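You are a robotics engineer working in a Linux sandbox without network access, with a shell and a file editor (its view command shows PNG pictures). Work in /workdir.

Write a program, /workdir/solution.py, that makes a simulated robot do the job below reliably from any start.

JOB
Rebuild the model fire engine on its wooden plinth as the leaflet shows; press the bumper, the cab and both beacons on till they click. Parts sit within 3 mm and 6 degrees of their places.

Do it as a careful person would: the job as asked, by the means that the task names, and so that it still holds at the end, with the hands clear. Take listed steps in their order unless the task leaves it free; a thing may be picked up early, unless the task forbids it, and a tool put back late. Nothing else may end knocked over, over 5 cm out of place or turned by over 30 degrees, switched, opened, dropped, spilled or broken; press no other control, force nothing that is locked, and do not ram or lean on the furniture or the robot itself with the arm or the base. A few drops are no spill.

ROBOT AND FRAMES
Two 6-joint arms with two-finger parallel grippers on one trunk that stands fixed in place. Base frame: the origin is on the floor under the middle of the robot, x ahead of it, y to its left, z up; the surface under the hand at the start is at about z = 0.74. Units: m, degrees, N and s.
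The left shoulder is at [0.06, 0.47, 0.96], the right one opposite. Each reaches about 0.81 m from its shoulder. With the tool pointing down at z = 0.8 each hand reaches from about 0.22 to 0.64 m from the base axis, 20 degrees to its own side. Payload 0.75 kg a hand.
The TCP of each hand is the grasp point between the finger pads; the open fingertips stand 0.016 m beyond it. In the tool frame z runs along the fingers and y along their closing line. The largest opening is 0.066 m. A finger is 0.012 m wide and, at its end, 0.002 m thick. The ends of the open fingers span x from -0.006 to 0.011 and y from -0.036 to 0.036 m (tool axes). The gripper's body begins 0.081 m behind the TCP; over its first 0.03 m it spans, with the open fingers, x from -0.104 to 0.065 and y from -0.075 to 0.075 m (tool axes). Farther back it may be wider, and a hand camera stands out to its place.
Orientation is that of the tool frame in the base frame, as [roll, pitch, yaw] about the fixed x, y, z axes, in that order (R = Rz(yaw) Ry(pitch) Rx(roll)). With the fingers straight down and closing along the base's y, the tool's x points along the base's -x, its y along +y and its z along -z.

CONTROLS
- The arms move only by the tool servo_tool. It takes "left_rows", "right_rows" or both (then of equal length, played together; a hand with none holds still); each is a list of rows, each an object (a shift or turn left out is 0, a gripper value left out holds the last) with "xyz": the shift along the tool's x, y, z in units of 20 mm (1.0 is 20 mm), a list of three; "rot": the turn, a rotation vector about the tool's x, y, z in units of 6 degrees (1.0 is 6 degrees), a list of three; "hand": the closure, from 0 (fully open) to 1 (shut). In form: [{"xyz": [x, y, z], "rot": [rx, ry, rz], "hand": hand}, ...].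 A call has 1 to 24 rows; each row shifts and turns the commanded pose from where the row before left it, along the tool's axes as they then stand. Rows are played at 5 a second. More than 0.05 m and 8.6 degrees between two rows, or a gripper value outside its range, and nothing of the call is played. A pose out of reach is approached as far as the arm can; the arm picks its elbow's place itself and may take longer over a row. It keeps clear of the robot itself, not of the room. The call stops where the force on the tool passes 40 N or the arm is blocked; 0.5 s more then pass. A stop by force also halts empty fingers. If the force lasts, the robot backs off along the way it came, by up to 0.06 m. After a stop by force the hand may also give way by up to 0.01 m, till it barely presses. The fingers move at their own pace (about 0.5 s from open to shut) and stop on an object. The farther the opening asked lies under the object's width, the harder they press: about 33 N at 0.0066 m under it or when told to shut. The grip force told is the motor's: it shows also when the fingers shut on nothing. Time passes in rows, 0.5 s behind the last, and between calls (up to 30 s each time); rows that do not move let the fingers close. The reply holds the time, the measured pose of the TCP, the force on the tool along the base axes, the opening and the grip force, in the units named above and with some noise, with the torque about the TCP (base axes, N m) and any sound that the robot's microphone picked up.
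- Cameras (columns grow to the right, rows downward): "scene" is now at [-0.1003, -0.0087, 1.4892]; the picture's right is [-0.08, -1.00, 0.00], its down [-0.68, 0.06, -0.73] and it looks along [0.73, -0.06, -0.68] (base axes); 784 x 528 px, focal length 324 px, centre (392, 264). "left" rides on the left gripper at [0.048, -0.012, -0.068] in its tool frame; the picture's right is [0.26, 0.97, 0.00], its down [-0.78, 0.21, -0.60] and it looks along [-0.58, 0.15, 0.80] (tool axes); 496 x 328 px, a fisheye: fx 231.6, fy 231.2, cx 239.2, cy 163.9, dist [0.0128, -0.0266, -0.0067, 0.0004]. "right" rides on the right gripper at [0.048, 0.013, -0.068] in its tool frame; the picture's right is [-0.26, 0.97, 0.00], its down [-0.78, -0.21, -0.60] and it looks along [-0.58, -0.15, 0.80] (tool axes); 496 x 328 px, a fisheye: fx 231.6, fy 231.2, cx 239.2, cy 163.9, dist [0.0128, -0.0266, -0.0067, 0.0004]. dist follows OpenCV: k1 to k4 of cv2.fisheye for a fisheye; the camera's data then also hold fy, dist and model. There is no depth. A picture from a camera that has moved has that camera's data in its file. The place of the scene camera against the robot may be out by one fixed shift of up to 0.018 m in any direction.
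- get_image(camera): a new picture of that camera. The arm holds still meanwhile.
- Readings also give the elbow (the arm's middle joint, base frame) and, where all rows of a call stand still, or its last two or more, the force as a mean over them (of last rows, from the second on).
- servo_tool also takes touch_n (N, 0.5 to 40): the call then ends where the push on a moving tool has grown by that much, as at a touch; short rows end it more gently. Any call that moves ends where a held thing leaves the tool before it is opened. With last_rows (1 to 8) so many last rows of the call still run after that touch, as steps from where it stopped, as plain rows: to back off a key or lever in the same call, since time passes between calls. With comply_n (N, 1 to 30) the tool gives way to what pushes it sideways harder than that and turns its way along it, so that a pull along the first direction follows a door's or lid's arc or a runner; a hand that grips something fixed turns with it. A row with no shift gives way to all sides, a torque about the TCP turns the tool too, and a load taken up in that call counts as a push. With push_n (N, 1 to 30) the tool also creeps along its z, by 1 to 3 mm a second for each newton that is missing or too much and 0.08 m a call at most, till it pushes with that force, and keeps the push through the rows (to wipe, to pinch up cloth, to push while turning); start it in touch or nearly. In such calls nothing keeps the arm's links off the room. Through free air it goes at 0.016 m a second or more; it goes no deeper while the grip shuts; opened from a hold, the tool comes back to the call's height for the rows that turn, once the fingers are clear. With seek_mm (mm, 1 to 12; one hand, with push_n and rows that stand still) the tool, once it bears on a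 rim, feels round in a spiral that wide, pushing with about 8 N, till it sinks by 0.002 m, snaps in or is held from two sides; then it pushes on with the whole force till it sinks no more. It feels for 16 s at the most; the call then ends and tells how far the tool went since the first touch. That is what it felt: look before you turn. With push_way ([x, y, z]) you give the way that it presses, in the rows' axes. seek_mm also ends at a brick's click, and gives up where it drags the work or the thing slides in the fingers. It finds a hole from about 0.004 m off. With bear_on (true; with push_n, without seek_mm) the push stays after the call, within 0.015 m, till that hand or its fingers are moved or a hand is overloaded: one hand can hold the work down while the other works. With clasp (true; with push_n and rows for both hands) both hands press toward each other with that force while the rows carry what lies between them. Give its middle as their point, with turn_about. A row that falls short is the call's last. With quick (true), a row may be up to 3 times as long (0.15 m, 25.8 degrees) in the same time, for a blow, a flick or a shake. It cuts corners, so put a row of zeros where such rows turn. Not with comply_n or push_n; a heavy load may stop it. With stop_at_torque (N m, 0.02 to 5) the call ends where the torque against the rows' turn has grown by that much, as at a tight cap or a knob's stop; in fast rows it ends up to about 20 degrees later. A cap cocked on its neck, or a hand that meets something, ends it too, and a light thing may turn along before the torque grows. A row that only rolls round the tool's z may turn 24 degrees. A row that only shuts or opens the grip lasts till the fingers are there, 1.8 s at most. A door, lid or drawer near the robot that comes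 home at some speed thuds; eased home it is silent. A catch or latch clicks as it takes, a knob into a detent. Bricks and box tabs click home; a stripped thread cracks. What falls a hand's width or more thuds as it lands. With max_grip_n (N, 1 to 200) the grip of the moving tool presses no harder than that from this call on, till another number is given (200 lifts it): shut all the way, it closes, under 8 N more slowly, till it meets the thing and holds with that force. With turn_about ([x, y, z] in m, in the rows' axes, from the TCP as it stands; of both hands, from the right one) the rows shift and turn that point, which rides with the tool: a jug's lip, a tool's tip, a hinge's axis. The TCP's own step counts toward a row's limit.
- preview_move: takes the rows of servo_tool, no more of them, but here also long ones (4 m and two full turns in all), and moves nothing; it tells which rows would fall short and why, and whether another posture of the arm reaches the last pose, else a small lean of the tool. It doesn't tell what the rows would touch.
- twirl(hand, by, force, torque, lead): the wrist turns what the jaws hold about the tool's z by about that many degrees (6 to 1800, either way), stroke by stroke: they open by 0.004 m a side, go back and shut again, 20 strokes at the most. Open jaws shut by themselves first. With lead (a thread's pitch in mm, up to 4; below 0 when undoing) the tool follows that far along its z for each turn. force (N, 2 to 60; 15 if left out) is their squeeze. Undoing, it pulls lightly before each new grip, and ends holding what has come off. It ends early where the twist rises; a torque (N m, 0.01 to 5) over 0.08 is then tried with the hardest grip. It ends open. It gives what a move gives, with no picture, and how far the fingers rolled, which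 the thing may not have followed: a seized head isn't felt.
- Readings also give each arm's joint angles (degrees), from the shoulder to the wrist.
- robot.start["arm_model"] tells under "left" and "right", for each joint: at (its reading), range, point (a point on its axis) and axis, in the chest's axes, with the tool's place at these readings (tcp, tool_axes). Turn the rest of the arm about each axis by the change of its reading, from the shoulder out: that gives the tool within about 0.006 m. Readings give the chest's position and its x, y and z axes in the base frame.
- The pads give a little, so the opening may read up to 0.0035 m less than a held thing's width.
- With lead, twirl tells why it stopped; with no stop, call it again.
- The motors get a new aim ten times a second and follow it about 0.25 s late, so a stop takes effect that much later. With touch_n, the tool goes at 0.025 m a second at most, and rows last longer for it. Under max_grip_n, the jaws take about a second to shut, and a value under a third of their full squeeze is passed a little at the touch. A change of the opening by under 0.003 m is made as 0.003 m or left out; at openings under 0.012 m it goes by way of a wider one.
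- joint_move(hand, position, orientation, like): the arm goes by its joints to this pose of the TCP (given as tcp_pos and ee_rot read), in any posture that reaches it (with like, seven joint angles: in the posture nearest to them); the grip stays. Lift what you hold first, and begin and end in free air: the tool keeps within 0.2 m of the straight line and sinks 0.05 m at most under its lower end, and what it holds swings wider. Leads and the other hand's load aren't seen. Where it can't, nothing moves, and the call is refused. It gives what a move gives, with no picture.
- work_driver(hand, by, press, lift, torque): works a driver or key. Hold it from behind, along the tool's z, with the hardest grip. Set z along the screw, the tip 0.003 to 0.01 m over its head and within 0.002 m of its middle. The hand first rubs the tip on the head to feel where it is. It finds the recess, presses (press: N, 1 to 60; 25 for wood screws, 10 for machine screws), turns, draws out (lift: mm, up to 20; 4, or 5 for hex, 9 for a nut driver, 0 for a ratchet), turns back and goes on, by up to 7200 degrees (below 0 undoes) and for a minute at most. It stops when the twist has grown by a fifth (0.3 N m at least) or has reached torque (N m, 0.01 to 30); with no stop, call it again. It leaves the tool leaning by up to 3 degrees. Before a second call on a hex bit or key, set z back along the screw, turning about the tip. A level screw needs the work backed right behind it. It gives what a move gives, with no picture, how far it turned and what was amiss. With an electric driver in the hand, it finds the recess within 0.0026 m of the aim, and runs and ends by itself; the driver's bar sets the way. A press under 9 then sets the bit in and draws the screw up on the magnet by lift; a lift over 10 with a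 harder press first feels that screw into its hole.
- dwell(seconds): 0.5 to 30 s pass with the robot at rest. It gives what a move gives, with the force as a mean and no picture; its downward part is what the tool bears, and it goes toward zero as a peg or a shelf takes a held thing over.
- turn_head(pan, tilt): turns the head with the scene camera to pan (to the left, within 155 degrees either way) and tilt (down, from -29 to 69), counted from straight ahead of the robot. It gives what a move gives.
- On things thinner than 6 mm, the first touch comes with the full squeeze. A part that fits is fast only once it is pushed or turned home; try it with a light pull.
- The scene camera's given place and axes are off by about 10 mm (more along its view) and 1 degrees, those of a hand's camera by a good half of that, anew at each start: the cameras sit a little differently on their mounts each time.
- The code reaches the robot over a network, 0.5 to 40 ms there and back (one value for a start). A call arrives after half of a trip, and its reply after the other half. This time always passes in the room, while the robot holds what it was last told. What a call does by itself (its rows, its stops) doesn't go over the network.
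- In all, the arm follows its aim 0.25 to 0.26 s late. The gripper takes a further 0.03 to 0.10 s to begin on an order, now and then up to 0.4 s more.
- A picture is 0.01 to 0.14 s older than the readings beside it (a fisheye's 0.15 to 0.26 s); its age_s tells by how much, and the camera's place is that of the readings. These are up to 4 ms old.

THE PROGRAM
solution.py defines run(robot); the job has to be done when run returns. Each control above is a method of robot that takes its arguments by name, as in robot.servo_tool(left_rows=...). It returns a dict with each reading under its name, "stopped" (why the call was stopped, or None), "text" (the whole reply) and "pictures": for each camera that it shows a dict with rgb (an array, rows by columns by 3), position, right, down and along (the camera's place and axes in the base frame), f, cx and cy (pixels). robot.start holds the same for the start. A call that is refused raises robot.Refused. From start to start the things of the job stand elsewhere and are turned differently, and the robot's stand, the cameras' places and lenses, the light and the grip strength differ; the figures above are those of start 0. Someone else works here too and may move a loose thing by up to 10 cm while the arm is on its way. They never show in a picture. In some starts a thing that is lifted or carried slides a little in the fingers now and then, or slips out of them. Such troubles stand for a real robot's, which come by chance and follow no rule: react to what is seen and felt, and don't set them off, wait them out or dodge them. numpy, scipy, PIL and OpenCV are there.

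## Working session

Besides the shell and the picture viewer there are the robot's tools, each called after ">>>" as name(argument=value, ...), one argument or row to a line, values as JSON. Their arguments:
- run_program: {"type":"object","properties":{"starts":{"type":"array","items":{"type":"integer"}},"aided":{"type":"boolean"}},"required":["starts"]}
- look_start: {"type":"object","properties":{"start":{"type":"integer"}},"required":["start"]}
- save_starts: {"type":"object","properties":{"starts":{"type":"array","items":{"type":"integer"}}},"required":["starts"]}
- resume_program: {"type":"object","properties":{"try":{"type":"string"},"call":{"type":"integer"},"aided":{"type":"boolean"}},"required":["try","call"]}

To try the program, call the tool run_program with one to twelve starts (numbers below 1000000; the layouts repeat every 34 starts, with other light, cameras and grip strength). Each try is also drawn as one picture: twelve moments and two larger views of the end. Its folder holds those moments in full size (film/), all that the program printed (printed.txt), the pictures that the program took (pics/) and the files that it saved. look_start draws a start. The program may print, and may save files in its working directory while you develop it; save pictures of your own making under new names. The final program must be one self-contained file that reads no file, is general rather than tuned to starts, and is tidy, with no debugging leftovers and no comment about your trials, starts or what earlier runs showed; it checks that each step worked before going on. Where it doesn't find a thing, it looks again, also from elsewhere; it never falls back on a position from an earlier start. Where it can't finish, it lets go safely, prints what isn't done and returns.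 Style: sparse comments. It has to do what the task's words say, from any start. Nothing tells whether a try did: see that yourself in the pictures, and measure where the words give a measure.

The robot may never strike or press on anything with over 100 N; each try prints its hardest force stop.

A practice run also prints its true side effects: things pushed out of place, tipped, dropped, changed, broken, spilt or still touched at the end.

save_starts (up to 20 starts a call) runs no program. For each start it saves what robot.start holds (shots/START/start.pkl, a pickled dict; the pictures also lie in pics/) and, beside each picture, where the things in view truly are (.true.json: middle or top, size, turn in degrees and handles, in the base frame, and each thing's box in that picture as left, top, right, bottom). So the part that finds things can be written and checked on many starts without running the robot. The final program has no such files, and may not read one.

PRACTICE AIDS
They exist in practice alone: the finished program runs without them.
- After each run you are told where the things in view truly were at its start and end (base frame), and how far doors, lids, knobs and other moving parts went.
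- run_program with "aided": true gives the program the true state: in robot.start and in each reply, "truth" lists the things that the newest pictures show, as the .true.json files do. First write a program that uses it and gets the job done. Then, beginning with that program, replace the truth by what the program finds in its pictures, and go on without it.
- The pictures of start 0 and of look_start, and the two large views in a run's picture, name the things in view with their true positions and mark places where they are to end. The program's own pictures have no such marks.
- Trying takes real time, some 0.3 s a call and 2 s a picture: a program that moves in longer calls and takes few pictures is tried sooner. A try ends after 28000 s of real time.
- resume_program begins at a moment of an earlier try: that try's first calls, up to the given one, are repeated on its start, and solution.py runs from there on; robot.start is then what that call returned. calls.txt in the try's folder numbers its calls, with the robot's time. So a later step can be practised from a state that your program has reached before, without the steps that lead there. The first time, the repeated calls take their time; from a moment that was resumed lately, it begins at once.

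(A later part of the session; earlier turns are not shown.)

```bash
cd /workdir && cat src/b_qkit.py
```

```text
def pin(x, y, z, r=2.5, h=7.3):
    return lathe(CREAM, (x, y, z), ((r, 0), (r, h - 2.3), (r - 1.2, h)), sides=12)


def peg(x, y, z, half, h):
    return block(CREAM, (x - half, x + half), (y - half, y + half), (z - 1, z + h))


def hole(x, y, r=2.7):
    return lathe(BLACK, (x, y, 0), ((r, -0.05), (r, 0.5)), sides=8)


def sides(*solids):
    """These solids and their mirror images in y."""
    return [(paint, points * [1, s, 1], *top) for paint, points, *top in solids for s in (1, -1)]


def ends(*solids):
    """These solids and their mirror images in x."""
    return [(paint, points * [s, 1, 1], *top) for paint, points, *top in solids for s in (1, -1)]


def chassis_solids():
    plinth = np.vstack([block(WOOD, 196, 55.3, (0, 16.3))[1], block(WOOD, 193.8, 53.1, (16.3, 18.4))[1]])
    mudguard = np.array([(-106 + 20.4 * np.cos(a), y, 36 + 20.4 * np.sin(a))
                         for a in np.linspace(0.1, np.pi - 0.1, 12) for y in (30.3, 39)])
    pins = [(-163.5, 14, 31), (-118.2, 12, 36), (-82, 16, 36), (-57, 9, 48.2), (-26, 9, 64), (8, 28, 64), (72, 28, 64)]
    return [(WOOD, plinth), block(RED, (-40.3, 171), 38.8, (35.5, 64), GREY), block(GREY, (-72, -39), 28, (32, 48.2)),
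            block(BLACK, (-150, -71), 28, (32, 36)), block(BLACK, (-172.5, -152.5), 24, (27, 31)),
            block(GREY, (170, 182.4), 36.5, (34, 36)), peg(130.2, 0, 64, 4.65, 7.8),
            *sides((RED, mudguard), lathe(BLACK, (128, 0, 36), ((17.5, 28), (17.5, 39.4)), 1, 24),
                   lathe(BLACK, (-106, 0, 36), ((17.5, 30.4), (17.5, 39.1)), 1, 24), *(pin(*p) for p in pins))]


def bumper_solids():
    return [prism(MIRROR, ((-11.1, 0.01), (-8.3, 38.1), (11.5, 38.1)), (0, 10.9)),
            block(CREAM, (-5.6, 0.9), 21, (10, 11.1)), peg(0.7, -30.2, 10.9, 1.8, 5.7), *sides(hole(0.9, 14)),
            *(pin(x, y, 10.9, 2.1, 6.4) for x, y in ((6.3, 9.1), (6.3, -9.1), (0.8, 30.2)))]


def panel_solids():
    return [block(RED, 4.1, 19.7, (0, 19.7), CHROME), block(CHROME, (-4.4, -3), 5, (3.9, 16.4)),
            *sides(block(CHROME, (-4.6, -3), (6.9, 19.5), (8.2, 15.6)), hole(0, 9.1, 2.3))]


def siren_solids():
    return [block(MIRROR, (-5.2, 6.4), 5.8, (0, 7)), lathe(RED, (0, 0, 13.3), ((4, -7.5), (5, -6)), 0),
            lathe(MIRROR, (0, 0, 13.3), ((5.7, -6.1), (5.7, -0.6), (3.3, 6.3), (0.6, 8)), 0), hole(0.6, 0, 2.3)]


def bell_solids():
    return [lathe(BRASS, (0, 0, 0), rings) for rings in (((6.4, 0), (6.4, 1.9), (5.4, 4.3)),
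            ((5.4, 3.3), (5.4, 9.8), (4, 13.4)), ((1.5, 12.4), (1.5, 16.7)))]


def interior_solids():
    wheel = apply(pose((-10.7, -11.1, 26.2), ry(0.8)), lathe(CREAM, (0, 0, 0), ((6.2, -0.6), (6.2, 0.6)))[1])
    return [block(BLACK, (-21.5, -16.2), 20.6, (0, 24.4)), block(BLACK, (-21.4, -4), 20.5, (0, 3.9)),
            block(SEAT, (-5.1, 18.2), 21.8, (0, 12.5)), block(SEAT, (15.2, 21.1), 21.6, (11.5, 33.6)), (CREAM, wheel)]


def cab_solids():
    def ring(front, z):
        half = [(front + 8 - 8 * np.cos(a), 20.7 + 8 * np.sin(a)) for a in np.linspace(0, np.pi / 2, 4)]
        return [(x, s * y, z) for x, y in half + [(36.6, 28.7)] for s in (1, -1)]

    screen = np.array([(x + d, y, z) for x, z in ((-37.1, 28), (-34.4, 50)) for d in (-0.1, 1) for y in (-21, 21)])
    return [(RED, np.array(ring(-37.5, 0) + ring(-37.5, 24.7) + ring(-34, 53.7))), (GLASS, screen),
            block(GLASS, (-27.5, -4.7), 28.8, (28, 50)), block(GLASS, (1.1, 24.5), 28.8, (28, 50)),
            block(GLASS, (35, 36.7), 17.5, (32.4, 46.9)), *sides(pin(-9.8, 16.1, 53.7, 2.3, 6.7))]


def beacon_solids():
    return [lathe(AMBER, (0, 0, 0), ((5.6, 3.5), (5.6, 10.3), (4.5, 12.6), (2.7, 13.9))),
            lathe(CHROME, (0, 0, 0), ((5.9, 0), (5.9, 3.5)))]


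def cradle_solids():
    return [block(RED, 5.9, 15.8, (0, 25.6)), *sides(block(RED, 5.9, (8.7, 15.8), (0, 37.9)), hole(0, 9))]


def cover_solids():
    return [block(GREY, 12.9, 16, (0, 25.9)), *sides(hole(0, 9)),
            *(block(BLACK, 8.9, 16.1, (z - 0.8, z + 0.8)) for z in (8.5, 14.2, 19.9))]


def ladder_solids():
    return [*sides(block(YELLOW, 51.8, (5.4, 7.5), (8.8, 14))), *ends(block(RED, (26.5, 37.5), 6.5, (0, 7.3))),
            *(block(YELLOW, (8.1 * k - 0.8, 8.1 * k + 0.8), 5.9, (10.3, 11.9)) for k in range(-6, 7))]


def locker_solids():
    return [block(GREY, 45.1, 7.9, (0, 13.8)), *ends(block(BLACK, (19.6, 24.8), 8, (7.5, 10.8)), hole(32, 0))]


def turret_solids():
    return [lathe(GREY, (0, 0, 0), ((24, 0), (24, 7.3)), sides=32), block(RED, 10.6, 10.6, (6, 25.6)),
            pin(0, 0, 25.6, 3.1, 7.6)]


def main_boom_solids():
    return [block(WHITE, 97.2, 7.9, (0, 13.7)), lathe(RED, (85.3, 0, 6.5), ((5.6, -8.3), (5.6, 8.3)), 1),
            block(BLACK, (-59.3, 67.2), 8, (1.3, 12.6)), pin(-85.6, 0, 13.7), pin(45.2, 0, 13.7), hole(85.1, 0, 3.3)]


def basket_boom_solids():
    return [block(WHITE, (-114, 84.7), 6.9, (0, 11.8)), block(WHITE, (84, 114.8), 10.9, (0, 2.8)),
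            peg(100.9, 0, 2.8, 3.2, 6.8), lathe(BLACK, (-106.2, 0, 5.8), ((5.2, -7.3), (5.2, 7.3)), 1),
            block(BLACK, (-88, 74.8), 7, (1.5, 10.7)), hole(-102.3, 0), hole(28.5, 0)]


def basket_solids():
    walls = [block(RED, 11.8, 17.9, (0, 9))]
    for paint, z in ((RED, (0, 24.5)), (WHITE, (24.5, 26))):
        walls += ends(block(paint, (10.1, 11.9), 18, z)) + sides(block(paint, 11.9, (16.2, 18), z))
    return walls


ROUND = 24
PAD = np.array([3.9, 0, 13.5])
FAN = np.array([pose(R=ry(a) @ rz(b)) @ pose(-PAD) for a in np.arange(0, 360, 7.5) * DEG for b in (0, np.pi)])


def fan(at, axis):
    """The tool poses, from all round, whose jaws close on this point along this axis."""
    y, x = np.eye(3)["xy".index(axis)], np.eye(3)["yx".index(axis)]
    return pose(at, np.stack([x, y, np.cross(x, y)], 1)) @ FAN


def upper_side(T):
    """The axis of a thing at T that points up most nearly."""
    return np.sign(T[2, :3]) * np.eye(3)[np.abs(T[2, :3]).argmax()]


class Kind:
    """A sort of part. Each grip is (closing axis, width, points where the fingertips may meet).

    'mouths' are the heights over its seat at which it has to find its way over other parts and onto its pins,
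    and 'play' is how far it may be off there. 'press' is where to press it till it clicks, 'tail' where to hold it down
    so that it can't tip, and 'weak' lists grips that are only good for fetching it. Where its neighbours leave little room,
    'skews' adds grasps that are turned by so many degrees and lie so far off the pads' middle.
    """

    def __init__(self, name, solids, grips, symmetry=1, mouths=(7.3,), play=1.3, press=None, tail=None,
                 mistakes=(), weak=(), skews=()):
        self.name, self.shape, self.mouths, self.play = name, Shape(solids), mouths, play
        self.press, self.tail, self.mistakes, self.small = press, tail, mistakes, self.shape.radius < 15
        self.spins = np.array([pose(R=rz(2 * np.pi * k / symmetry)) for k in range(symmetry)])
        paints = np.concatenate(self.shape.paints)
        self.round, self.paints = symmetry == ROUND, np.unique(np.where(paints == MIRROR, CHROME, paints))
        faces = [np.eye(3), rx(np.pi), ry(np.pi / 2), rx(np.pi / 2), rx(-np.pi / 2), ry(-np.pi / 2)]
        self.rests = [R for R in faces[:{1: 6, 2: 4}.get(symmetry, 3)]
                      if np.abs(R[2]) @ self.shape.size < 3.5 * (np.abs(R[:2]) @ self.shape.size).min()]
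        self.grips, self.weak = [(axis, width, at) for axis, width, points in grips for at in points], weak
        grasps = [(T, width, rank) for rank, (axis, width, at) in enumerate(self.grips) for T in fan(at, axis)]
        grasps += [(pose(R=rz(yaw * DEG)) @ T @ pose((off, 0, 0)), width, rank + off / 2)
                   for T, width, rank in grasps for yaw, off in skews]
        self.grasps, self.widths, self.ranks = (np.array(column) for column in zip(*grasps))

    def grips_lying(self, up):
        """The grips that there are when 'up' (in the part's axes) points up, as (closing line, width, point, cost)."""
        grips = [(np.eye(3)["xy".index(axis)], width, np.array(at), cost)
                 for some, cost in ((self.grips, 0), (self.weak, 2)) for axis, width, at in some]
        if up[2] > 0:
            return grips
        size, top = self.shape.size, self.shape.middle @ up + max(self.shape.size @ np.abs(up) / 2 - 6, 0)
        grips += [(line, line @ size, self.shape.middle + share * size * np.cross(line, up), 1.5 + 6 * abs(share))
                  for line in np.eye(3) for share in (0, -0.15, 0.15, -0.3, 0.3) if line @ size < 62]
        return [(line, width, at + up * (top + 1.5 - at @ up), cost)
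                for line, width, at, cost in grips if line @ up == 0]

    def slanted(self, up, phase=None):
        """Grasps on a part with this side up, their widths and how poor they are. Each phase gives other slants."""
        spun, grasps = self.round and up[2] > 0, []
        shift = ((phase or 0) * np.sqrt([2, 3, 5]) + 0.5) % 1 - 0.5
        rolls, yaws = 8 * (np.arange(-3, 4) + shift[0]), 12 * ((np.arange(15) if spun else np.arange(-3, 4)) + shift[1])
        slants = [(0, 0)] if phase is None else itertools.product(rolls, yaws)
        drops = (-1.5, 0, 1.5, 3)
        for (roll, yaw), (face, width, at, cost), drop in itertools.product(slants, self.grips_lying(up), drops):
            askew, face = (0, rz(yaw * DEG) @ face) if spun else (yaw, face)
            level = np.stack([np.cross(face, up), face, up], 1)
            frame = level @ rz(askew * DEG) @ rx(roll * DEG) @ ry(7.5 * shift[2] * DEG)
            line, point, reach = frame[:, 1], at - up * drop, 0.9 * width + 4
            depths, _, normals = zip(*(self.shape.cast(point - way * reach, way[None]) for way in (line, -line)))
            (a, b), facing = np.ravel(depths), np.abs(np.vstack(normals) @ np.c_[line, face])
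            if (facing > [0.75, 0.85]).all() and 2 * reach - a - b > 0.8 * width:
                point, width = point + line * (a - b) / 2, 2 * reach - a - b
            elif max(abs(roll), abs(askew)) > 13:
                continue
            elif cost:
                cost += 3
            cost += (roll / 12) ** 2 + (askew / 18) ** 2 + 0.1 * abs(drop) + 6 * (width < 5)
            grasps.append((pose(point, frame) @ FAN, width + 0.2 * abs(askew), cost))
        fans, widths, costs = zip(*grasps)
        return np.concatenate(fans), np.repeat(widths, len(FAN)), np.repeat(costs, len(FAN))

    def turnings(self, up):
        """Ways to let go of a part that lay with this side up, as (what is up after, what is up in the hand, cost)."""
        ways = [(up, up, 60.0)]
        for goal in (R[2].round() for R in self.rests if up[2] < 1 and R[2, 2] > -0.5 and abs(R[2] @ up) < 0.5):
            brink = np.arctan2(np.abs(up) @ self.shape.size, np.abs(goal) @ self.shape.size)
            ways += [(goal, np.cos(tilt) * goal + np.sin(tilt) * up, 20 * (goal[2] < 1) + 12 * (tilt / brink) ** 3)
                     for tilt in np.arange(brink - 3 * DEG, -2 * DEG, -3 * DEG)]
        return ways

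    def aligned(self, A, B):
        """Of the poses that the part's symmetry makes equal to A, the one that is turned most like B."""
        return min(A @ self.spins, key=lambda T: np.linalg.norm(offset(T, B)[3:]))

    def differ(self, A, B):
        """Whether two poses are more than a small error apart."""
        return (np.linalg.norm(offset(self.aligned(A, B), B)[3:]) > 25 * DEG
                or np.linalg.norm(apply(A - B, self.shape.middle)) > 5)


CHASSIS = Kind("chassis", chassis_solids(), [("y", 110, [(0, 0, 10)])])
CHASSIS.rests = CHASSIS.rests[:1]
BEACON = Kind("beacon", beacon_solids(), [("y", 11.4, [(0, 0, 6.5), (0, 0, 8.5)])], ROUND, [6.7], press=(0, 0, 13.9))
INTERIOR = Kind("interior", interior_solids(), [("x", 42.6, [(0, 0, 20)]), ("y", 43.2, [(18, 0, 25)])])
BUMPER = Kind("bumper", bumper_solids(), [("x", 22.6, [(0.2, 0, 9), (0.2, 0, 10.5)])], press=(-1.5, 0, 11),
              weak=[("y", 22.4, (6.3, 0, 13))] + [
                  (axis, width, (0.8, y, z)) for y in (-30.2, 30.2)
                  for axis, width, z in (("x", 21, 8.5), ("x", 3.6, 13), ("y", 3.6, 13))])
PANEL = Kind("panel", panel_solids(), [("y", 39.4, [(0, 0, 13)]), ("x", 8.4, [(0, 0, 13)])],
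             mouths=[6.4], mistakes=[pose(R=rz(np.pi))])
SIREN = Kind("siren", siren_solids(), [("y", 11.6, [(-1, 0, 12), (-2.5, 0, 14)]), ("x", 15, [(0.6, 0, 11)])],
             mouths=[5.7], play=0.7, mistakes=[pose(R=rz(k * np.pi / 4)) for k in range(1, 8)])
BELL = Kind("bell", bell_solids(), [("y", 10.6, [(0, 0, 11)])], ROUND, [6.4], skews=[(2.7, 2.4), (4.5, 0), (6, 2)])
CAB = Kind("cab", cab_solids(), [("y", 57.4, [(5, 0, 40), (5, 0, 46)])], press=(0, 0, 53.7), mouths=[34, 7.3])
COVER = Kind("cover", cover_solids(), [("y", 32, [(0, 0, 17), (0, 0, 22)]), ("x", 25.8, [(0, 0, 17)])], 2)
CRADLE = Kind("cradle", cradle_solids(), [("y", 31.6, [(0, 0, 24), (0, 0, 31)]), ("x", 11.8, [(0, 0, 18)])], 2)
LADDER = Kind("ladder", ladder_solids(), [("y", 15, [(0, 0, 9), (15, 0, 9), (-15, 0, 9)])], 2,
              mistakes=[pose((8.1, 0, 0)), pose((-8.1, 0, 0))],
              weak=[("y", 15, (x, 0, 10.5)) for x in (-40, -25, 25, 40)])
LOCKER = Kind("locker", locker_solids(), [("y", 15.8, [(0, 0, 7.5), (12, 0, 9), (-12, 0, 9)])], 2,
              weak=[("y", 15.8, (x, 0, 9)) for x in (-36, 36)])
TURRET = Kind("turret", turret_solids(), [("y", 21.2, [(0, 0, 16), (0, 0, 20)])], 4, [7.8], play=0.7,
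              mistakes=[pose(R=rz(k * np.pi / 6)) for k in (1, 2)])
MAIN_BOOM = Kind("main boom", main_boom_solids(), [("y", 15.8, [(0, 0, 7), (20, 0, 8), (-20, 0, 8)])],
                 mouths=[12.3, 7.6], weak=[("y", 15.8, (x, 0, 8)) for x in (-60, 60)])
BASKET_BOOM = Kind("basket boom", basket_boom_solids(), [("y", 13.8, [(-20, 0, 6.5), (0, 0, 7.5), (-40, 0, 7.5)])],
                   tail=(-80, 0, 11.8), weak=[("y", 13.8, (x, 0, 7.5)) for x in (-75, 50)])
BASKET = Kind("basket", basket_solids(), [("y", 36, [(0, 0, 15), (0, 0, 20)]), ("x", 23.8, [(0, 0, 17)])], 2, [6.8],
              play=0.7)

# What goes where, in the leaflet's order: name, kind, the thing that carries it, its seat on that.
STEPS = [
    ("bumper", BUMPER, "chassis", (-164.4, 0, 31)),
    ("headlight panel", PANEL, "bumper", (6.3, 0, 10.9)),
    ("siren", SIREN, "bumper", (0.1, -30.2, 10.9)),
    ("bell", BELL, "bumper", (0.8, 30.2, 10.9)),
    ("interior", INTERIOR, "chassis", (-121.7, 0, 36)),
    ("cab", CAB, "chassis", (-113, 0, 36)),
    ("left beacon", BEACON, "cab", (-9.8, -16.1, 53.7)),
    ("right beacon", BEACON, "cab", (-9.8, 16.1, 53.7)),
    ("engine cover", COVER, "chassis", (-57, 0, 48.2)),
    ("cradle", CRADLE, "chassis", (-26, 0, 64)),
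    ("ladder", LADDER, "chassis", (40, 28, 64)),
    ("locker", LOCKER, "chassis", (40, -28, 64)),
    ("turret", TURRET, "chassis", (130.2, 0, 64)),
    ("main boom", MAIN_BOOM, "chassis", (45.1, 0, 89.6)),
    ("basket boom", BASKET_BOOM, "main boom", (16.7, 0, 14.6)),
    ("basket", BASKET, "basket boom", (100.9, 0, 2.8)),
]
PARTS = [kind for _, kind, *_ in STEPS]

# The leaflet's stand, the wall beside the table, and the robot's own foot (in the base frame).
SHEET = np.array([137, 211, 269.0])
EASEL = Shape([(WHITE, np.array([(x, s * SHEET[1], z)
                                 for x, z in ((0, 0), SHEET[::2], (176, 0)) for s in (1, -1)]))], 4)
WALL = Shape([block(WHITE, (-500, 700), (-650, -555), (-8, 600))], 8)
HEADROOM = Shape([block(WHITE, 190, 55, (-150, 35))], 8)  # over the model's top, for whatever has fallen onto it
FOOT = Shape([block(BLACK, (-200, 182), 620, (700, 836))], 8)

# The gripper in its tool frame; a finger's y counts outward from its pad.
FINGER = Shape([
    (BLACK, np.array([(x, y, 16) for x in (-1.1, 8.9) for y in (0, 1.7)]
                     + [(x, y, -36) for x in (-19.6, 18.9) for y in (5, 25)])),
    (BLACK, np.array([(x, y, z) for x, z in ((18.9, -36), (31, -45), (36, -54), (36, -75), (-33, -75), (-19.6, -36))
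                      for y in (5 - 0.09 * (z + 36), 27)]))])
FINGERTIP = Shape(FINGER.solids[:1])
KNUCKLE = [(BLACK, np.array([  # the finger's root as the camera sees it
    (x, y, z) for x, z in ((18.9, -36), (25.8, -44), (28, -48), (31, -75), (-33, -75), (-19.6, -36))
    for y in (5 - 0.09 * (z + 36), 27)]))]
BODY = Shape([(BLACK, np.vstack([block(BLACK, 19, 75, (-90, -80))[1], block(BLACK, (-26, 29), 75, (-104, -96))[1]])),
              block(BLACK, (-104, -20), 24, (-175, -84)), block(BLACK, (20, 66), 26, (-100, -64)),
              block(BLACK, 40, 40, (-240, -100))], 4)


def finger_poses(tool, opening):
    return [tool @ pose((0, s * opening / 2, 0), np.diag([1, s, 1])) for s in (1, -1)]
```

```bash
cd /workdir && cat src/m_job.py
```

```text
# The job

# Where to try in turn when a part comes to stand on its pins' tips, in units of its play.
PECKS = np.array([(0, 0), (0, 0), (1, 0), (-1, 0), (0, 1), (0, -1), (1.3, 1.3), (-1.3, -1.3), (1.3, -1.3), (-1.3, 1.3),
                  (2.4, 0), (-2.4, 0), (0, 2.4), (0, -2.4)])


def squared(place, grasp, share=1.0):
    """Where a part at this place in the hand comes to lie when the jaws have closed on it and turned it square."""
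    middle = apply(grasp, PAD)
    face = np.eye(3)[np.abs(grasp[:3, 1]).argmax()]
    axis = place[:3, :3] @ face * np.sign(face @ grasp[:3, 1])
    R = turn(share * unit(np.cross(axis, [0, 1, 0])) * np.arccos(min(axis[1], 1))) @ place[:3, :3]
    return pose(apply(place, middle) * [1, 0, 1], R) @ pose(-middle)


class Builder(Bench):
    def look_round(self):
        self.get_bearings()
        pictures = self.survey()
        self.find([CHASSIS], pictures)
        if not self.loose:
            raise Defeat("the chassis can't be found")
        self.built["chassis"], = self.loose
        self.find(PARTS, pictures)

    def build(self):
        tries, shunned = Counter(), {name: [] for name, *_ in STEPS}
        for _ in range(3):
            while step := next((step for step in STEPS if step[0] not in self.built), None):
                tries[step[0]] += 1
                if tries[step[0]] > 25:
                    raise Defeat("the %s won't go on" % step[0])
                try:
                    self.transfer(step, shunned[step[0]])
                except Trouble as trouble:
                    note("TROUBLE", step[0], trouble)
                    self.recover(step)
                    self.jostled.add(step[2])
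                self.review(self.jostled)
                self.jostled.clear()
            if self.review([name for name, *_ in STEPS]):
                return
        raise Defeat("parts keep coming off")

    def review(self, names):
        """Inspects those of these parts that are only set on; any that has come off is loose again."""
        for name, kind, *_ in STEPS:
            if name in names and name in self.built and not kind.press and kind is not INTERIOR:
                thing = self.built.pop(name)
                if self.inspect(thing, trust=0.4):
                    self.built[name] = thing
        return all(name in self.built for name in names)

    def seat(self, step):
        return self.built[step[2]].T @ pose(step[3])

    def at_hand(self, kind):
        """The loose parts of this kind, once all that is in doubt has been looked into."""
        for _ in range(3):
            if self.clues or self.scene.missing([kind] * PARTS.count(kind)):
                self.find(PARTS)
            if things := [thing for thing in self.loose if thing.kind is kind]:
                return things
        raise Defeat("the %s is nowhere to be seen" % kind.name)

    def transfer(self, step, shunned):
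        """Takes the part to its seat, or to where it can be taken better."""
        things = self.at_hand(step[1])
        for thing in things:
            seated = thing.kind.aligned(self.seat(step), thing.T)
            if thing.fallen and np.abs(apply(thing.T - seated, thing.shape.corners)).max() < 2.5:
                thing.T, thing.fallen = seated, False
                return self.finish(step, thing)
        seat = reachable_seat(self.arms, self.scene, things[0], self.seat(step))
        if seat is None:
            raise Defeat("the %s's seat is out of reach" % step[0])
        plans = [(plan_transfer(self.arms, self.scene, thing, seat, shunned,
                                direct=thing.lead > 0.1 or not ground(thing.centre)), thing)
                 for thing in things if not thing.fallen]
        if not any(plan for plan, _ in plans):
            plans = [(plan_fetch(self.arms, self.scene, thing, shunned), thing) for thing in things]
        plan, thing = min(plans, key=lambda pair: pair[0].cost if pair[0] else np.inf)
        if plan is None:
            for arm in self.arms:
                arm.stretch()
            self.lose(thing, thing.centre)
            raise Trouble("no hand gets at the %s" % step[0])
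        arm, thing.T = plan.arm, thing.T @ plan.spin
        note("PLAN", step[0], arm.side, "cost %.1f width %.1f opening %.1f" % (plan.cost, plan.width, plan.opening), thing.centre, "->", plan.goal is not None and plan.goal[:3, 3], plan.final, (thing.T @ plan.grasp)[:3, 2])
        shunned.append((arm, thing.T @ plan.grasp))
        self.park(but=arm)
        self.pick(thing, plan)
        shunned.pop()
        turned = np.linalg.norm(offset(arm.load.place, inv(plan.grasp))[3:])
        shifted = np.linalg.norm(apply(arm.load.place @ plan.grasp, PAD) - PAD)
        note("   astray", turned / DEG, apply(arm.load.place @ plan.grasp, PAD) - PAD)
        if plan.goal is None or turned > 6 * DEG or shifted > 3:
            plan = (plan_transfer(self.arms, self.scene, thing, seat, holder=arm, direct=plan.final)
                    or plan_laying(self.arms, self.scene, arm))
            note("   onward", plan and (plan.cost, plan.goal[2, :3], (plan.goal @ plan.grasp)[:3, 2]))
            if plan is None:
                raise Trouble("there is no room to set the %s down" % step[0])
        if plan.final:
            self.insert(arm, step, plan.goal)
        else:
            self.set_down(arm, plan.goal)

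    def recover(self, step):
        """Draws the hands up, and sets down what they still hold."""
        for arm, attempt in itertools.product(self.arms, range(4)):
            if arm.load and (arm.width < 1.2 or attempt == 3):
                self.lose(arm.load.thing, arm.tool[:3, 3])
                arm.load = None
            if arm.parked or attempt and not arm.load and arm.width > OPEN - 4:
                continue
            with contextlib.suppress(Trouble):
                if arm.room(arm.tool) < 15:
                    arm.glide([backed(arm.tool, 35)], pace=12)
                if not arm.load:
                    arm.grip(OPEN)
                    continue
                self.in_hand(arm, arm.look())
                plan = attempt < 2 and (
                    plan_transfer(self.arms, self.scene, arm.load.thing, self.seat(step), holder=arm, direct=False)
                    or plan_laying(self.arms, self.scene, arm))
                self.set_down(arm, plan.goal if plan else arm.load.origin)

    def locate(self, thing, pic, shift=2.0, angle=3.0, reaches=(3, 2)):
        """Refits a loose part with a new picture; the older ones count only if they agree."""
        alone = self.scene.fit(thing, [pic], rest_prior(thing, shift, angle), reaches=reaches)[0]
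        shifts = apply(alone, thing.shape.corners) - apply(thing.T, thing.shape.corners)
        moved = np.abs(shifts).max() > 2 and not thing.kind.round
        thing.pictures = [pic] if moved else thing.pictures[-3:] + [pic]
        return self.scene.refit(thing, thing.pictures, rest_prior(thing, shift, angle), reaches)

    def sight(self, arm, thing):
        """Looks at a loose part again and fits it by outline and colours. Gives the picture and the likeness."""
        pic = self.look(arm, thing)
        views = [self.scene.view_of(thing, pic)]

        def fitted(start, pictures, credit=0.0):
            thing.T, thing.pictures = start, pictures
            self.locate(thing, pic, 3, 4, (6, 4, 3, 2))
            likeness = self.scene.likeness(thing, pic)
            return likeness + 0.6 * red_match(thing.shape, thing.T, views) + credit, likeness, thing.T, thing.pictures

        fits = [fitted(thing.T, thing.pictures, 0.1)]
        starts = [climb(thing.shape, thing.T, views)] + [thing.T @ T for T in thing.kind.mistakes if T[0, 0] > 0.99]
        _, likeness, thing.T, thing.pictures = max(fits + [fitted(T, []) for T in starts], key=lambda fit: fit[0])
        note("   likeness %.2f" % likeness, thing.T is not fits[0][2] and "CLIMBED")
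        return pic, likeness

    def pick(self, thing, plan):
        arm = plan.arm

        def hold(dz=0.0):
            return backed(thing.T @ plan.grasp, dz)

        tips = apply(hold(), [(x, y * plan.opening / 2, 16) for x in (-1.1, 8.9) for y in (-1, 1)])
        clear = max(apply(thing.T, thing.shape.corners)[:, 2].max() - tips[:, 2].min(), 4) + 3
        if arm.width < OPEN - 4:
            arm.grip(OPEN)
        arm.travel(hold(max(clear + 28, TALLEST - tips[:, 2].min())))
        pic, likeness = self.sight(arm, thing)
        if likeness < min(thing.merit / 2, 0.6):
            self.lose(thing, thing.centre)
            raise Trouble("the %s isn't where it was" % thing.kind.name)
        self.note_strays(pic, thing.centre)
        if self.clues:
            raise Trouble("things have been moved")
        if arm.strain(hold()) == np.inf or self.scene.hand_gap(hold(), plan.opening, [thing]) < -0.5:
            raise Trouble("the %s lies otherwise than thought" % thing.kind.name)
        arm.grip(plan.opening)
        arm.glide([hold(clear + 6)])
        arm.settle(hold(clear + 2), within=1.0)
        self.locate(thing, pic := arm.look())
        before = Load(thing, inv(arm.tool) @ thing.T, plan.width, pic.seen_from(arm.mount))
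        for dz in np.arange(clear - 2, 1, -4):
            arm.step(hold(dz))
            if np.linalg.norm(arm.miss(hold(dz))[:2]) > 1.5:
                arm.settle(hold(dz), within=1.0, tries=3)
        arm.settle(hold(), within=0.8)
        if arm.miss(hold())[2] > 3.5:
            raise Trouble("the fingers don't get down round the %s" % thing.kind.name)
        arm.relax()
        if np.linalg.norm(arm.miss(hold())) > 1.8:
            arm.settle(hold(), within=0.8)
        closing = arm.tool
        arm.grip(0, max_grip_n=25)
        note("   gripped", arm.width, arm.reply[arm.side + "_grasp_force"])
        if arm.width < 1.2 or abs(arm.width - plan.width) > 3 + 0.5 * plan.width * (plan.goal is None):
            arm.grip(plan.opening)
            self.lose(thing, thing.centre)
            raise Trouble("the grip on the %s missed" % thing.kind.name)
        arm.lower(closing, PAD, 1)
        pic = arm.look()
        place = inv(arm.tool) @ thing.T
        place[1, 3] -= apply(place @ plan.grasp, PAD)[1]
        fits = []
        for share in (0, 0.33, 0.67, 1) if plan.goal is None else [0 if thing.kind.round else 1]:
            thing.T = arm.tool @ squared(place, plan.grasp, share)
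            doubt = (1.5, 4) if plan.goal is None else (np.array([0.7, 0.7, 0.2]), np.array([0.5, 0.5, 1]))
            fits.append((self.scene.refit(thing, [pic], spread(*doubt), (4, 3, 2)), thing.T))
        share, thing.T = max(fits, key=lambda fit: fit[0])
        if thing.kind.small and plan.goal is not None:
            before.place = inv(arm.tool) @ thing.T
            before.follow(pic.seen_from(arm.mount), -arm.tool[2, :3])
            thing.T = arm.tool @ before.place
        arm.load, thing.pictures = Load(thing, inv(arm.tool) @ thing.T, arm.width, pic.seen_from(arm.mount)), []
        note("   held", pic.n, fmt(offset(arm.load.place, place)), "%.2f" % share)
        arm.glide([raised(arm.tool, 25)], pace=12)
        if plan.goal is None:
            self.in_hand(arm, arm.look())

    def in_hand(self, arm, pic):
        arm.load.thing.T = arm.tool @ arm.load.place
        arm.load.follow(pic.seen_from(arm.mount, pic.free & ~self.scene.hidden(arm.load.thing, pic)), -arm.tool[2, :3])
        arm.load.thing.T = arm.tool @ arm.load.place

    def set_down(self, arm, goal):
        load, arm.sounds = arm.load, ""
        arm.travel(raised(goal, 18) @ inv(load.place))
        self.in_hand(arm, arm.look())
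        for dz in (9, 5, 2.5):
            arm.settle(raised(goal, dz) @ inv(load.place), within=2, tries=3)
        for dz in (1, 0, -1, -2):
            arm.step(raised(goal, dz) @ inv(load.place), learn=False)
            if apply(arm.tool @ load.place, load.thing.shape.corners)[:, 2].min() < 0.4:
                break
        load.thing.T = resting(load.thing.shape, arm.tool @ load.place)
        self.release(arm)
        if load.thing.fallen or load.thing.doubtful or goal[2, 2] < 0.999 or self.sight(arm, load.thing)[1] < 1.1:
            self.lose(load.thing, load.thing.centre)

    def release(self, arm):
        """Opens as far as there is room, and draws back."""
        arm.relax(5 * arm.clicked)  # the least pull would undo a click
        tool, thing = arm.tool, arm.load.thing
        roomy = (m for m in (16, 11, 7) if self.scene.hand_gap(tool, min(arm.width + m, OPEN), [thing], 3) > 1.5)
        margin = next(roomy, 4)
        arm.load = None
        arm.grip(min(arm.width + margin, OPEN))
        for dz in np.arange(3, apply(thing.T, thing.shape.corners)[:, 2].max() - tool[2, 3] + 22, 4):
            arm.step(backed(tool, dz))
        arm.glide([backed(arm.tool, 30)], pace=12)
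        arm.grip(OPEN)

    def watch(self, step, arm):
        """Refits the held part, the chassis and this step's carrier with a new picture."""
        pic, chassis, carrier = arm.look(), self.built["chassis"], self.built[step[2]]
        if arm.load:
            self.in_hand(arm, pic)
            pic = pic.seen_from(pic.T, pic.free & ~grown(pic.covered(arm.load.thing.shape.solids, arm.load.thing.T), 3))
        chassis.pictures = chassis.pictures[-1:] + [pic]
        T = self.scene.fit(chassis, chassis.pictures, rest_prior(chassis, 1.0, 0.4), reaches=(4, 3, 2), most=700)[0]
        note("   watch chassis", fmt(offset(T, chassis.T)))
        shift = T @ inv(chassis.T)
        for thing in self.built.values():
            thing.T = T if thing is chassis else shift @ thing.T
        if carrier is not chassis:
            prior = spread(np.array([0.5, 0.5, 0.1]), np.array([0.1, 0.1, 0.4]))
            carrier.T = self.scene.fit(carrier, [pic], prior, reaches=(3, 2), most=500)[0]

    def insert(self, arm, step, goal):
        """Sets the held part on its pins, lets go, and presses it home if it clicks."""
        thing, twist = arm.load.thing, inv(self.seat(step)) @ goal
        arm.sounds, self.built["chassis"].pictures = "", []
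        arm.travel(raised(goal, thing.kind.mouths[0] + 22) @ inv(arm.load.place))
        self.watch(step, arm)
        with self.steadying(self.built[step[2]], arm):
            self.peck(arm, step, twist)
            thing.T = thing.kind.aligned(self.seat(step), goal)
            if thing.kind is BEACON:  # fingertips would slide off its dome
                arm.press(arm.load.place[:3, 3], thing.T[:3, 3])
            if self.built[step[2]].kind.tail:
                self.line_up(arm)
            self.release(arm)
        self.finish(step, thing, bool(thing.kind.press) and arm.clicked)

    def finish(self, step, thing, clicked=False):
        if not clicked and not self.inspect(thing, [T for T in thing.kind.mistakes if abs(T[0, 0]) > 0.99]):
            raise Trouble("the %s doesn't sit" % step[0])
        if thing.kind.press and not clicked:
            self.press_home(thing)
        self.built[step[0]] = thing

    def peck(self, arm, step, twist):
        """Lowers the held part gently, here and there if need be, till it slides onto its pins."""
        load, kind = arm.load, step[1]
        mouths, low_enough = kind.mouths, 2.0 if self.built[step[2]].kind.tail else 0.5

        def aim(aside=(0, 0)):
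            return nudge(self.seat(step) @ twist, np.r_[aside, 0, 0, 0, 0]) @ inv(load.place)

        for aside in PECKS * kind.play:
            if arm.strain(aim()) == np.inf or self.scene.hand_gap(aim(), load.width, [load.thing]) < -1.5:
                raise Trouble("the %s sits badly in the hand" % step[0])
            place = load.place
            arm.settle(raised(aim(aside), mouths[0] + 4), place[:3, 3], within=0.8, tries=6)
            self.watch(step, arm)
            if np.linalg.norm(apply(load.place - place, kind.shape.middle)) > 2.5:  # to be seen better from higher up
                load.place, mouths = place, kind.mouths
                arm.glide([raised(aim(aside), mouths[0] + 22)], pace=12)
                self.watch(step, arm)
                continue
            for mouth, floor in zip(mouths, [*np.add(mouths[1:], 3.5), low_enough]):
                if (height := arm.thread(aim(aside), load.place[:3, 3], mouth, floor)) > floor:
                    break
            if height < (2.8 if kind.small or kind.shape.size[0] > 80 else min(mouths[-1], 7.3) - 2.2):
                return
            self.jostled |= {name for name, other in self.built.items()
                             if gap_between(kind.shape, self.seat(step), other.shape, other.T, 10) < 8}
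            mouths = kind.mouths if height > mouths[-1] + 3 else mouths[-1:]
            arm.relax()
        raise Trouble("the %s doesn't find its pins" % step[0])

    def line_up(self, arm):
        """Draws the held part toward the model's middle line, against the play of all that carries it."""
        chassis, point = self.built["chassis"].T, arm.load.place[:3, 3]
        goal = pose(-chassis[:3, 1] * apply(inv(chassis) @ arm.tool, point)[1]) @ arm.tool
        for _ in range(3):
            note("   LINE UP", arm.miss(goal, point))
            if abs(arm.miss(goal, point) @ chassis[:3, 1]) > 1.3:
                arm.step(goal, point, learn=False)

    @contextlib.contextmanager
    def steadying(self, carrier, busy):
        """Rests the other hand's fingertips on the tail of a part that would tip under the busy hand's push."""
        arm, found = next(arm for arm in self.arms if arm is not busy), None
        if carrier.kind.tail and arm.outward * (apply(carrier.T, carrier.kind.tail) - busy.tool[:3, 3])[1] > 0:
            tools, tips = touches(apply(carrier.T, carrier.kind.tail))
            apart = np.linalg.norm((tools - busy.tool)[:, :3] @ [0, 0, -130, 1], axis=1)
            with self.scene.sharing(busy.hand):
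                found = cheapest(touch_strains(arm, tools) + (np.maximum(320 - apart, 0) / 25) ** 2, lambda i: (
                    0 if self.scene.hand_gap(tools[i], 0, [carrier]) > 6 else np.inf, 0), 400)
        if found is None:
            yield
            return
        touch, tip = tools[found[0]], tips[found[0]]
        note("   STEADY", touch[:3, 2], "%.1f" % found[1], apart[found[0]])
        try:
            with self.scene.sharing(busy.hand):
                self.approach(arm, touch, tip)
            arm.lower(raised(touch, 1), tip, 0)
            arm.relax()
            note("   steady at", arm.miss(touch, tip))
            with self.scene.sharing(arm.hand):
                yield
        finally:
            with self.scene.sharing(busy.hand):
                if not arm.parked:
                    arm.glide([raised(arm.tool, 25)], pace=12)
                self.park(but=busy)
                arm.grip(OPEN)

    def approach(self, arm, touch, tip):
        """Brings the closed fingertips to just over where they are to touch."""
        arm.grip(0)
        arm.travel(raised(touch, 16))
        arm.look()
        for dz in (8, 4):
            arm.settle(raised(touch, dz), tip, within=0.6)

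    def judge(self, thing, pic, mistakes):
        """How much better a picture suits a part on its seat than off, how surely it is there, and where if off."""
        seat, shape, fits = thing.T, thing.shape, []
        lifts = [pose((0, 0, 0.8)), pose((0, 0, 7.3))]
        lifts += [pose((0, 0, 4), ry(s / shape.size[0])) for s in (10, -10) if shape.size[0] > 80]
        for k, start in enumerate([*lifts, *mistakes]):
            thing.T = seat @ start
            T, _, share = self.scene.fit(thing, [pic], spread(np.array([0.4, 0.4, 0.9]), 1), reaches=(3, 2))
            seated = k < len(lifts) and apply(T - seat, shape.corners)[:, 2].max() < 3.4
            favour = self.scene.favours(pic, thing, T, fits[0][2] if fits else T)
            fits.append((share + red_match(shape, T, [pic]) + favour, seated, T))
        thing.T = seat
        on, off = (max((fit for fit in fits if fit[1] == seated), key=lambda fit: fit[0],
                       default=(fits[0][0] - 1, seated, seat)) for seated in (True, False))
        note("   SITS", thing.kind.name, pic.n, fmt(offset(on[2], seat)), "lead %.2f there %.2f" % (on[0] - off[0], self.scene.favours(pic, thing, on[2])))
        return on[0] - off[0], self.scene.favours(pic, thing, (on if on[0] > off[0] else off)[2]), off[2]

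    def inspect(self, thing, mistakes=(), trust=0.0):
        """Whether a part, seen from the side, is down on its seat. In doubt it is looked at from elsewhere too."""
        pictures, verdicts, lead, there = [], [], 0, 0
        while len(pictures) < 3 and (lead < 0.25 or there < 0):
            pic = self.view(thing.centre, max(110, thing.shape.radius + 30), 48, pictures, across=thing.length)
            if not pic:
                break
            pictures.append(pic)
            verdicts.append(self.judge(thing, pic, mistakes))
            lead, there = np.mean([verdict[:2] for verdict in verdicts], 0)
        if there < -0.05 - trust / 2:
            self.lose(thing, thing.centre)
        elif lead < -0.2 - trust:
            thing.T = min(verdicts, key=lambda verdict: verdict[0])[2]
        else:
            return True
        return False

    def press_home(self, thing):
        """Presses on the part with closed fingertips till it clicks."""
        spot = apply(thing.T, thing.kind.press)
        tools, tips = touches(spot)
        options = [(touch_strains(arm, tools), arm) for arm in self.arms]
        costs, arm = min(options, key=lambda option: option[0].min() + option[1].parked)
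        for _ in range(10):
            found = cheapest(costs, lambda i: (
                0.3 * max(4 - self.scene.hand_gap(tools[i], 0, [thing], 4), 0) ** 2, 0), 400)
            if found is None:
                break
            touch, tip = tools[found[0]], tips[found[0]]
            note("   PRESS", thing.kind.name, touch[:3, 2], touch[:3, 0], "%.1f" % found[1])
            costs += np.abs(tools - touch)[:, :3, :3].max((1, 2)) < 0.6
            self.park(but=arm)
            self.approach(arm, touch, tip)
            arm.sounds = ""
            for dz in (2, 0, -1):
                arm.step(raised(touch, dz), tip, learn=False)
            arm.press(tip, spot)
            arm.glide([raised(touch, 25)], pace=12)
            arm.grip(OPEN)
            if arm.clicked:
                return
            if not self.inspect(thing):
                raise Trouble("the %s came off under the fingers" % thing.kind.name)
        print("No click was heard from the %s." % thing.kind.name)


def run(robot):
    builder = Builder(robot)
    try:
        builder.look_round()
        builder.build()
    except (Trouble, Defeat) as trouble:
        left = [name for name, *_ in STEPS if name not in builder.built]
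        print("Stopped: %s. Not done: %s." % (trouble, ", ".join(left)))
    with contextlib.suppress(Trouble):
        builder.park()
```

```bash
cd /workdir && cat src/f_find.py && cat plans.py && grep -n "green" src/*.py
```

```text
# Telling the parts from the table

# How each paint looks beside the mat, in shade and in light: log red / green, log blue / green, log brightness.
LOOKS = {
    RED: [(1.3, 0.0, -0.75, 0.5, 0.1, 0.35), (2.0, 0.08, -0.45, 0.45, 0.1, 0.3)],
    AMBER: [(0.95, -1.0, -0.2, 0.3, 0.45, 0.25), (0.82, -0.7, 0.3, 0.2, 0.3, 0.25)],
    YELLOW: [(0.55, -0.9, -0.3, 0.2, 0.35, 0.3), (0.52, -0.55, 0.35, 0.15, 0.25, 0.3)],
    BRASS: [(0.1, -0.7, -0.65, 0.18, 0.35, 0.35), (0.47, -0.5, 0.05, 0.12, 0.3, 0.35)],
    CHROME: [(0.1, 0.02, -0.3, 0.15, 0.04, 0.3), (0.34, 0.09, 0.45, 0.04, 0.035, 0.35)],
    GREY: [(0.3, 0.06, -0.05, 0.07, 0.03, 0.3), (0.35, 0.1, 0.75, 0.025, 0.02, 0.2)],
    WHITE: [(0.28, 0.03, 0.05, 0.08, 0.03, 0.3), (0.37, 0.08, 0.92, 0.025, 0.02, 0.12)],
    CREAM: [(0.39, 0.0, 0.35, 0.07, 0.05, 0.3), (0.42, -0.05, 0.82, 0.03, 0.035, 0.15)],
    BLACK: [(0.35, 0.07, -0.8, 0.15, 0.06, 0.35), (0.37, 0.12, -0.35, 0.04, 0.04, 0.2)],
    SEAT: [(0.62, -0.18, -0.35, 0.12, 0.08, 0.3), (0.61, -0.14, 0.09, 0.05, 0.05, 0.2)],
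    WOOD: [(0.45, -0.1, -0.8, 0.15, 0.12, 0.3), (0.58, 0.0, -0.2, 0.07, 0.04, 0.25)],
    GLASS: [(0.5, 0.0, -0.8, 0.4, 0.15, 0.4), (1.1, 0.0, -0.7, 0.5, 0.15, 0.4)],
    MAT: [(0.0, 0.0, -0.25, 0.035, 0.025, 0.2), (0.01, 0.0, 0.03, 0.04, 0.02, 0.12)],
    TOP: [(0.395, 0.015, 0.55, 0.022, 0.018, 0.2), (0.39, 0.03, 0.8, 0.018, 0.013, 0.1)],
}
FIELD = np.array([[-184.0, -530], [400, 530]])
ANY, CELL = MAT, 2.0


def ground(xy):
    return np.where((np.abs(xy[..., :2]) < BOARD).all(-1), 0.0, TABLE)


def tints(pic):
    log = np.log(blur(pic.rgb, 0.8) + 10)
    return np.stack([log[..., 0] - log[..., 1], log[..., 2] - log[..., 1], log.mean(2)], 2)


def likelihood(paint, colour):
    looks = np.array(LOOKS[paint], np.float32)
    return sum((1 + (((colour - m[:3]) / m[3:]) ** 2).sum(-1) / 6) ** -4.5 / m[3:].prod() for m in looks)


def paint_evidence(pic):
    """For each pixel, from -1 to 1, how much more it looks like each paint (last: any) than like the bare table."""
    colour = (tints(pic) - pic.mat).astype(np.float32)
    on_board, on_table = pic.on_level(pic.pixels), pic.on_level(pic.pixels, TABLE)
    board = (np.abs(on_board[..., :2]) < BOARD).all(2)
    xy = on_table[..., :2]
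    table = ~board & (np.abs(xy) > BOARD).any(2) & ((xy > FIELD[0]) & (xy < FIELD[1])).all(2)
    board, table = grown(board, -2) & pic.free, grown(table, -2) & pic.free
    inner = grown(table, -2).astype(np.float32)

    def smoothed(image, sigma):
        return blur(image * inner[..., None], sigma) / (blur(inner, sigma)[..., None] + 1e-6)

    evidence = np.zeros((*board.shape, ANY + 1), np.float16)
    for region, paint in ((board, MAT), (table, TOP)):
        c, detail = colour[region], 0.0
        if paint == TOP and len(c) > 2000:
            c = c - np.clip(np.median(c, 0) - LOOKS[TOP][1][:3], -0.04, 0.04)
            detail = smoothed(np.abs(smoothed(colour, 0.6) - smoothed(colour, 3)), 1.2)[region]
            detail = np.linalg.norm(detail / (np.median(detail, 0) + [0.001, 0.001, 0.004]), axis=1, keepdims=True)
            detail = np.clip(3 * (detail - 2.5), 0, 8) * inner[region, None]
        likely = np.stack([likelihood(p, c) for p in range(ANY)], 1)
        best = likely.max(1, keepdims=True)
        thing = np.tanh((np.log((0.3 * best + 0.3) / likelihood(paint, c)[:, None]) + detail) / 4)
        match = np.c_[np.sqrt(likely / best), np.ones(len(c))]
        evidence[region] = np.where(thing > 0, thing * (0.15 + 0.85 * match), thing)
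    return evidence


def evidence_at(pic, points, paints):
    uv = np.rint(pic.project(points)).astype(int)
    u, v = np.clip(uv[..., 0], 0, pic.free.shape[1] - 1), np.clip(uv[..., 1], 0, pic.free.shape[0] - 1)
    shown = pic.free[v, u]
    if pic.depth is not None:
        shown &= np.linalg.norm(points - pic.T[:3, 3], axis=-1) < pic.depth[v, u] + 1.5
    return pic.evidence[v, u, paints].astype(np.float32) * shown


def sharpness(pic, points):
    """How much a picture counts at these points: more the nearer and the steeper."""
    sight = pic.T[:3, 3] - points
    distance = np.linalg.norm(sight, axis=-1)
    return np.minimum(200 / distance, 1.5) ** 2 * np.clip(sight[..., 2] / distance, 0, 1)


def plan_view(pictures):
    """A map of the table: its cells, the evidence of a thing on each, and how well each was seen."""
    xy = np.stack(np.meshgrid(*(np.arange(*FIELD[:, j], CELL) for j in (0, 1)), indexing="ij"), 2)
    cells = np.dstack([xy, ground(xy) + 5])
    total, seen = np.zeros((2, *xy.shape[:2]))
    for pic in pictures:
        evidence = evidence_at(pic, cells, ANY)
        weight = sharpness(pic, cells) * (evidence != 0)
        total, seen = total + weight * evidence, seen + weight
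    return cells, total / (seen + 0.1), seen


def blobs(pictures):
    """The cells of each patch of the table on which something lies."""
    cells, evidence, _ = plan_view(pictures)
    count, labels = cv2.connectedComponents(grown(blur(evidence, 0.7) > 0.2, 1).astype(np.uint8))
    return [cells[labels == k] for k in range(1, count) if np.maximum(evidence[labels == k], 0).sum() * CELL ** 2 > 25]


def best_views(pictures, points, most=4):
    worth = [(sharpness(pic, points) * pic.shows(pic.project(points))).mean() for pic in pictures]
    return [pictures[i] for i in np.argsort(worth)[::-1][:most] if worth[i] > 0.15 * max(worth)]


def search(kind, pictures, centre, reach):
    """Tries every rest, turn and shift of a part near the centre. Gives the peaks, best first, as (score, pose)."""
    shape, level = kind.shape, float(ground(centre))
    cell = CELL if shape.radius < 25 else 2 * CELL
    n = int(reach / cell)
    side = n + int((2 * shape.radius + 10) / cell)
    steps = np.arange(-side, side + 1) * cell
    flat = np.stack(np.meshgrid(centre[0] + steps, centre[1] + steps, level + 8, indexing="ij"), 3)[:, :, 0]
    paints, views = kind.paints, []
    for pic in pictures:
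        maps = np.zeros((ANY, len(steps), len(steps)), np.float32)
        maps[paints] = evidence_at(pic, flat[None], paints[:, None, None]) * sharpness(pic, np.r_[centre, level])
        views.append((pic.T[:3, 3], np.lib.stride_tricks.sliding_window_view(maps, (2 * n + 1,) * 2, (1, 2))))
    peaks = []
    for R in kind.rests:
        fold = len(kind.spins) if abs(R[2, 2]) > 0.9 else 1
        count = int(np.ceil(max(0.7 * shape.radius, 16) / fold))
        tries = []
        for yaw in np.arange(count) * 2 * np.pi / fold / count:
            T = pose([*centre, level + np.abs(R[2]) @ shape.size / 2], rz(yaw) @ R) @ pose(-shape.middle)
            scores = 0
            for eye, windows in views:
                points, paint, area = shape.aspect(T, eye, 80)
                d = apply(T, points) - eye
                xy = eye[:2] - centre + d[:, :2] * ((level + 8 - eye[2]) / np.minimum(d[:, 2:], -1))
                i, j = np.rint(xy / cell + side - n).astype(int).clip(0, 2 * (side - n)).T
                scores = scores + area * windows[paint, i, j].sum(0)
            shift = (np.array(divmod(scores.argmax(), 2 * n + 1)) - n) * cell
            tries.append((scores.max(), pose([*shift, 0]) @ T))
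        near = range(-max(count * fold // 12, 1), max(count * fold // 12, 1) + 1)
        peaks += [t for k, t in enumerate(tries) if t[0] >= max(tries[(k + d) % count][0] for d in near)]
    return sorted(peaks, key=lambda peak: -peak[0])


def colour_score(shape, poses, pictures):
    """For poses close together: the area that looks like the shape, less what doesn't, and the area in sight."""
    score = area = np.zeros(len(poses))
    for pic in pictures:
        points, paints, each = shape.aspect(poses[0], pic.T[:3, 3], 400)
        evidence = evidence_at(pic, np.array([apply(T, points) for T in poses]), paints)
        weight = each * sharpness(pic, apply(poses[0], shape.middle))
        score, area = score + weight * evidence.sum(1), area + weight * (evidence != 0).sum(1)
    return score, area


def red_match(shape, T, pictures):
    """How well the shape's red falls where the pictures are red."""
    rows = []
    for pic in pictures:
        points, paints, _ = shape.aspect(T, pic.T[:3, 3], 400)
        uv = pic.project(apply(T, points))
        r, g, _ = sample(pic.smooth, uv).T
        weight = pic.shows(uv) * sharpness(pic, apply(T, shape.middle))
        rows.append(np.c_[paints == RED, np.maximum(r - 1.2 * g, 0) / (r + g + 20), weight + 1e-9])
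    rows = np.vstack(rows)
    cov = np.cov(rows[:, :2].T, aweights=rows[:, 2]) + np.diag([0.005, 0.0003])
    return cov[0, 1] / np.sqrt(cov[0, 0] * cov[1, 1])


def climb(shape, T, pictures):
    """Shifts and turns a lying shape to where its colours suit best."""
    for step in (4, 2, 1) if shape.radius > 25 else (1,):
        ways = np.diag([1, 1, 0, 0, 0, 1 / shape.radius])[[0, 1, 5]]
        moves = step * np.vstack([np.zeros(6), ways, -ways])
        for _ in range(6):
            tries = [nudge(T @ pose(shape.middle), move) @ pose(-shape.middle) for move in moves]
            best = colour_score(shape, tries, pictures)[0].argmax()
            T = tries[best]
            if best == 0:
                break
    return T
# every step of every layout by plan_transfer, with the true places
from seats import *
import seats
def plans(s):
    sc,arms,built=setup(s); W,P=layout(s); out=[]; loose={}
    for name,kind,*_ in STEPS:
        if name in P: loose[name]=Thing(kind.shape,resting(kind.shape,P[name]),kind); sc.things.append(loose[name])
    for name,kind,carrier,at in STEPS:
        if name not in loose:
            t=loose[name]=Thing(kind.shape,pose(),kind); t.T=pose(free_spots(sc,t,1)[0]*[1,1,0]); sc.things.append(t)
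        thing=loose[name]; seat=built[carrier].T@pose(at); t0=time.process_time()
        if len(sys.argv)<3 or name in sys.argv[2:]:
            T=reachable_seat(arms,sc,thing,seat); legs=''; row=None
            for _ in range(4):
                n0=N[0]; p=T is not None and plan_transfer(arms,sc,thing,T)
                if not p:
                    legs+='?'; thing.T=pose(free_spots(sc,thing,2)[1]*[1,1,0]); continue
                legs+=p.arm.side[0]; 
                if p.final:
                    tool=p.goal@p.grasp; thing.T=p.goal
                    row=(name,legs,round(p.cost,1),N[0]-n0,*[round(float(min(sc.hand_gap(raised(tool,dz),p.width+e,[thing],5) for dz in (0,4,8))),1) for e in (0,5)],round(np.arccos(-tool[2,2])/DEG),round(np.arccos(T[2,2])/DEG),round(float(apply(p.grasp,PAD)[2]),1),round(time.process_time()-t0)); break
                thing.T=p.goal
            out.append(row or (name,legs))
        thing.T=seat; built[name]=thing
    return out
N=[0]; _bo=best_opening
import dev
def counted(*a): N[0]+=1; return _bo(*a)
dev.best_opening=counted
if __name__=='__main__':
    from multiprocessing import Pool
    with Pool(2) as p: res=p.map(plans,range(34),1)
    pickle.dump(res,open(sys.argv[1],'wb'))
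    for i in range(len(res[0])):
        print(res[0][i][0],'| '.join('%d %s'%(s,' '.join(map(str,r[i][1:]))) for s,r in enumerate(res) if len(sys.argv)>2 or len(r[i])<3 or '?' in r[i][1] or min(r[i][4:6])<1.4 or r[i][3]>600))
src/c_pic.py:52:        self.green = (soft[..., 1] > 1.12 * soft[..., 0]) & (soft[..., 1] > np.maximum(soft[..., 2], 20))
src/c_pic.py:110:    region = grown(grown(pic.green, 1), -4) & pic.free
src/c_pic.py:185:    green = grown(grown(pic.green, 2), -2)
src/c_pic.py:187:    inner = pic.on_level(pic.pixels[steep & grown(green, -3)][::10], at=T)[:, :2]
src/c_pic.py:188:    rim = pic.on_level(pic.pixels[steep & green & ~grown(green, -1) & grown(pic.free, -2)], at=T)[:, :2]
src/f_find.py:5:# How each paint looks beside the mat, in shade and in light: log red / green, log blue / green, log brightness.
src/g_scene.py:289:    bright = blur(pic.rgb, 1.0).sum(2) > 1.5 * np.median(pic.rgb.sum(2)[pic.green]) if pic.green.any() else pic.green
src/g_scene.py:290:    merit = np.where(pic.green, 1, np.where(bright, -0.7, 0)).astype(np.float32) * pic.free
src/h_arm.py:288:            mat = grown(pic.green, -3) & pic.free
```

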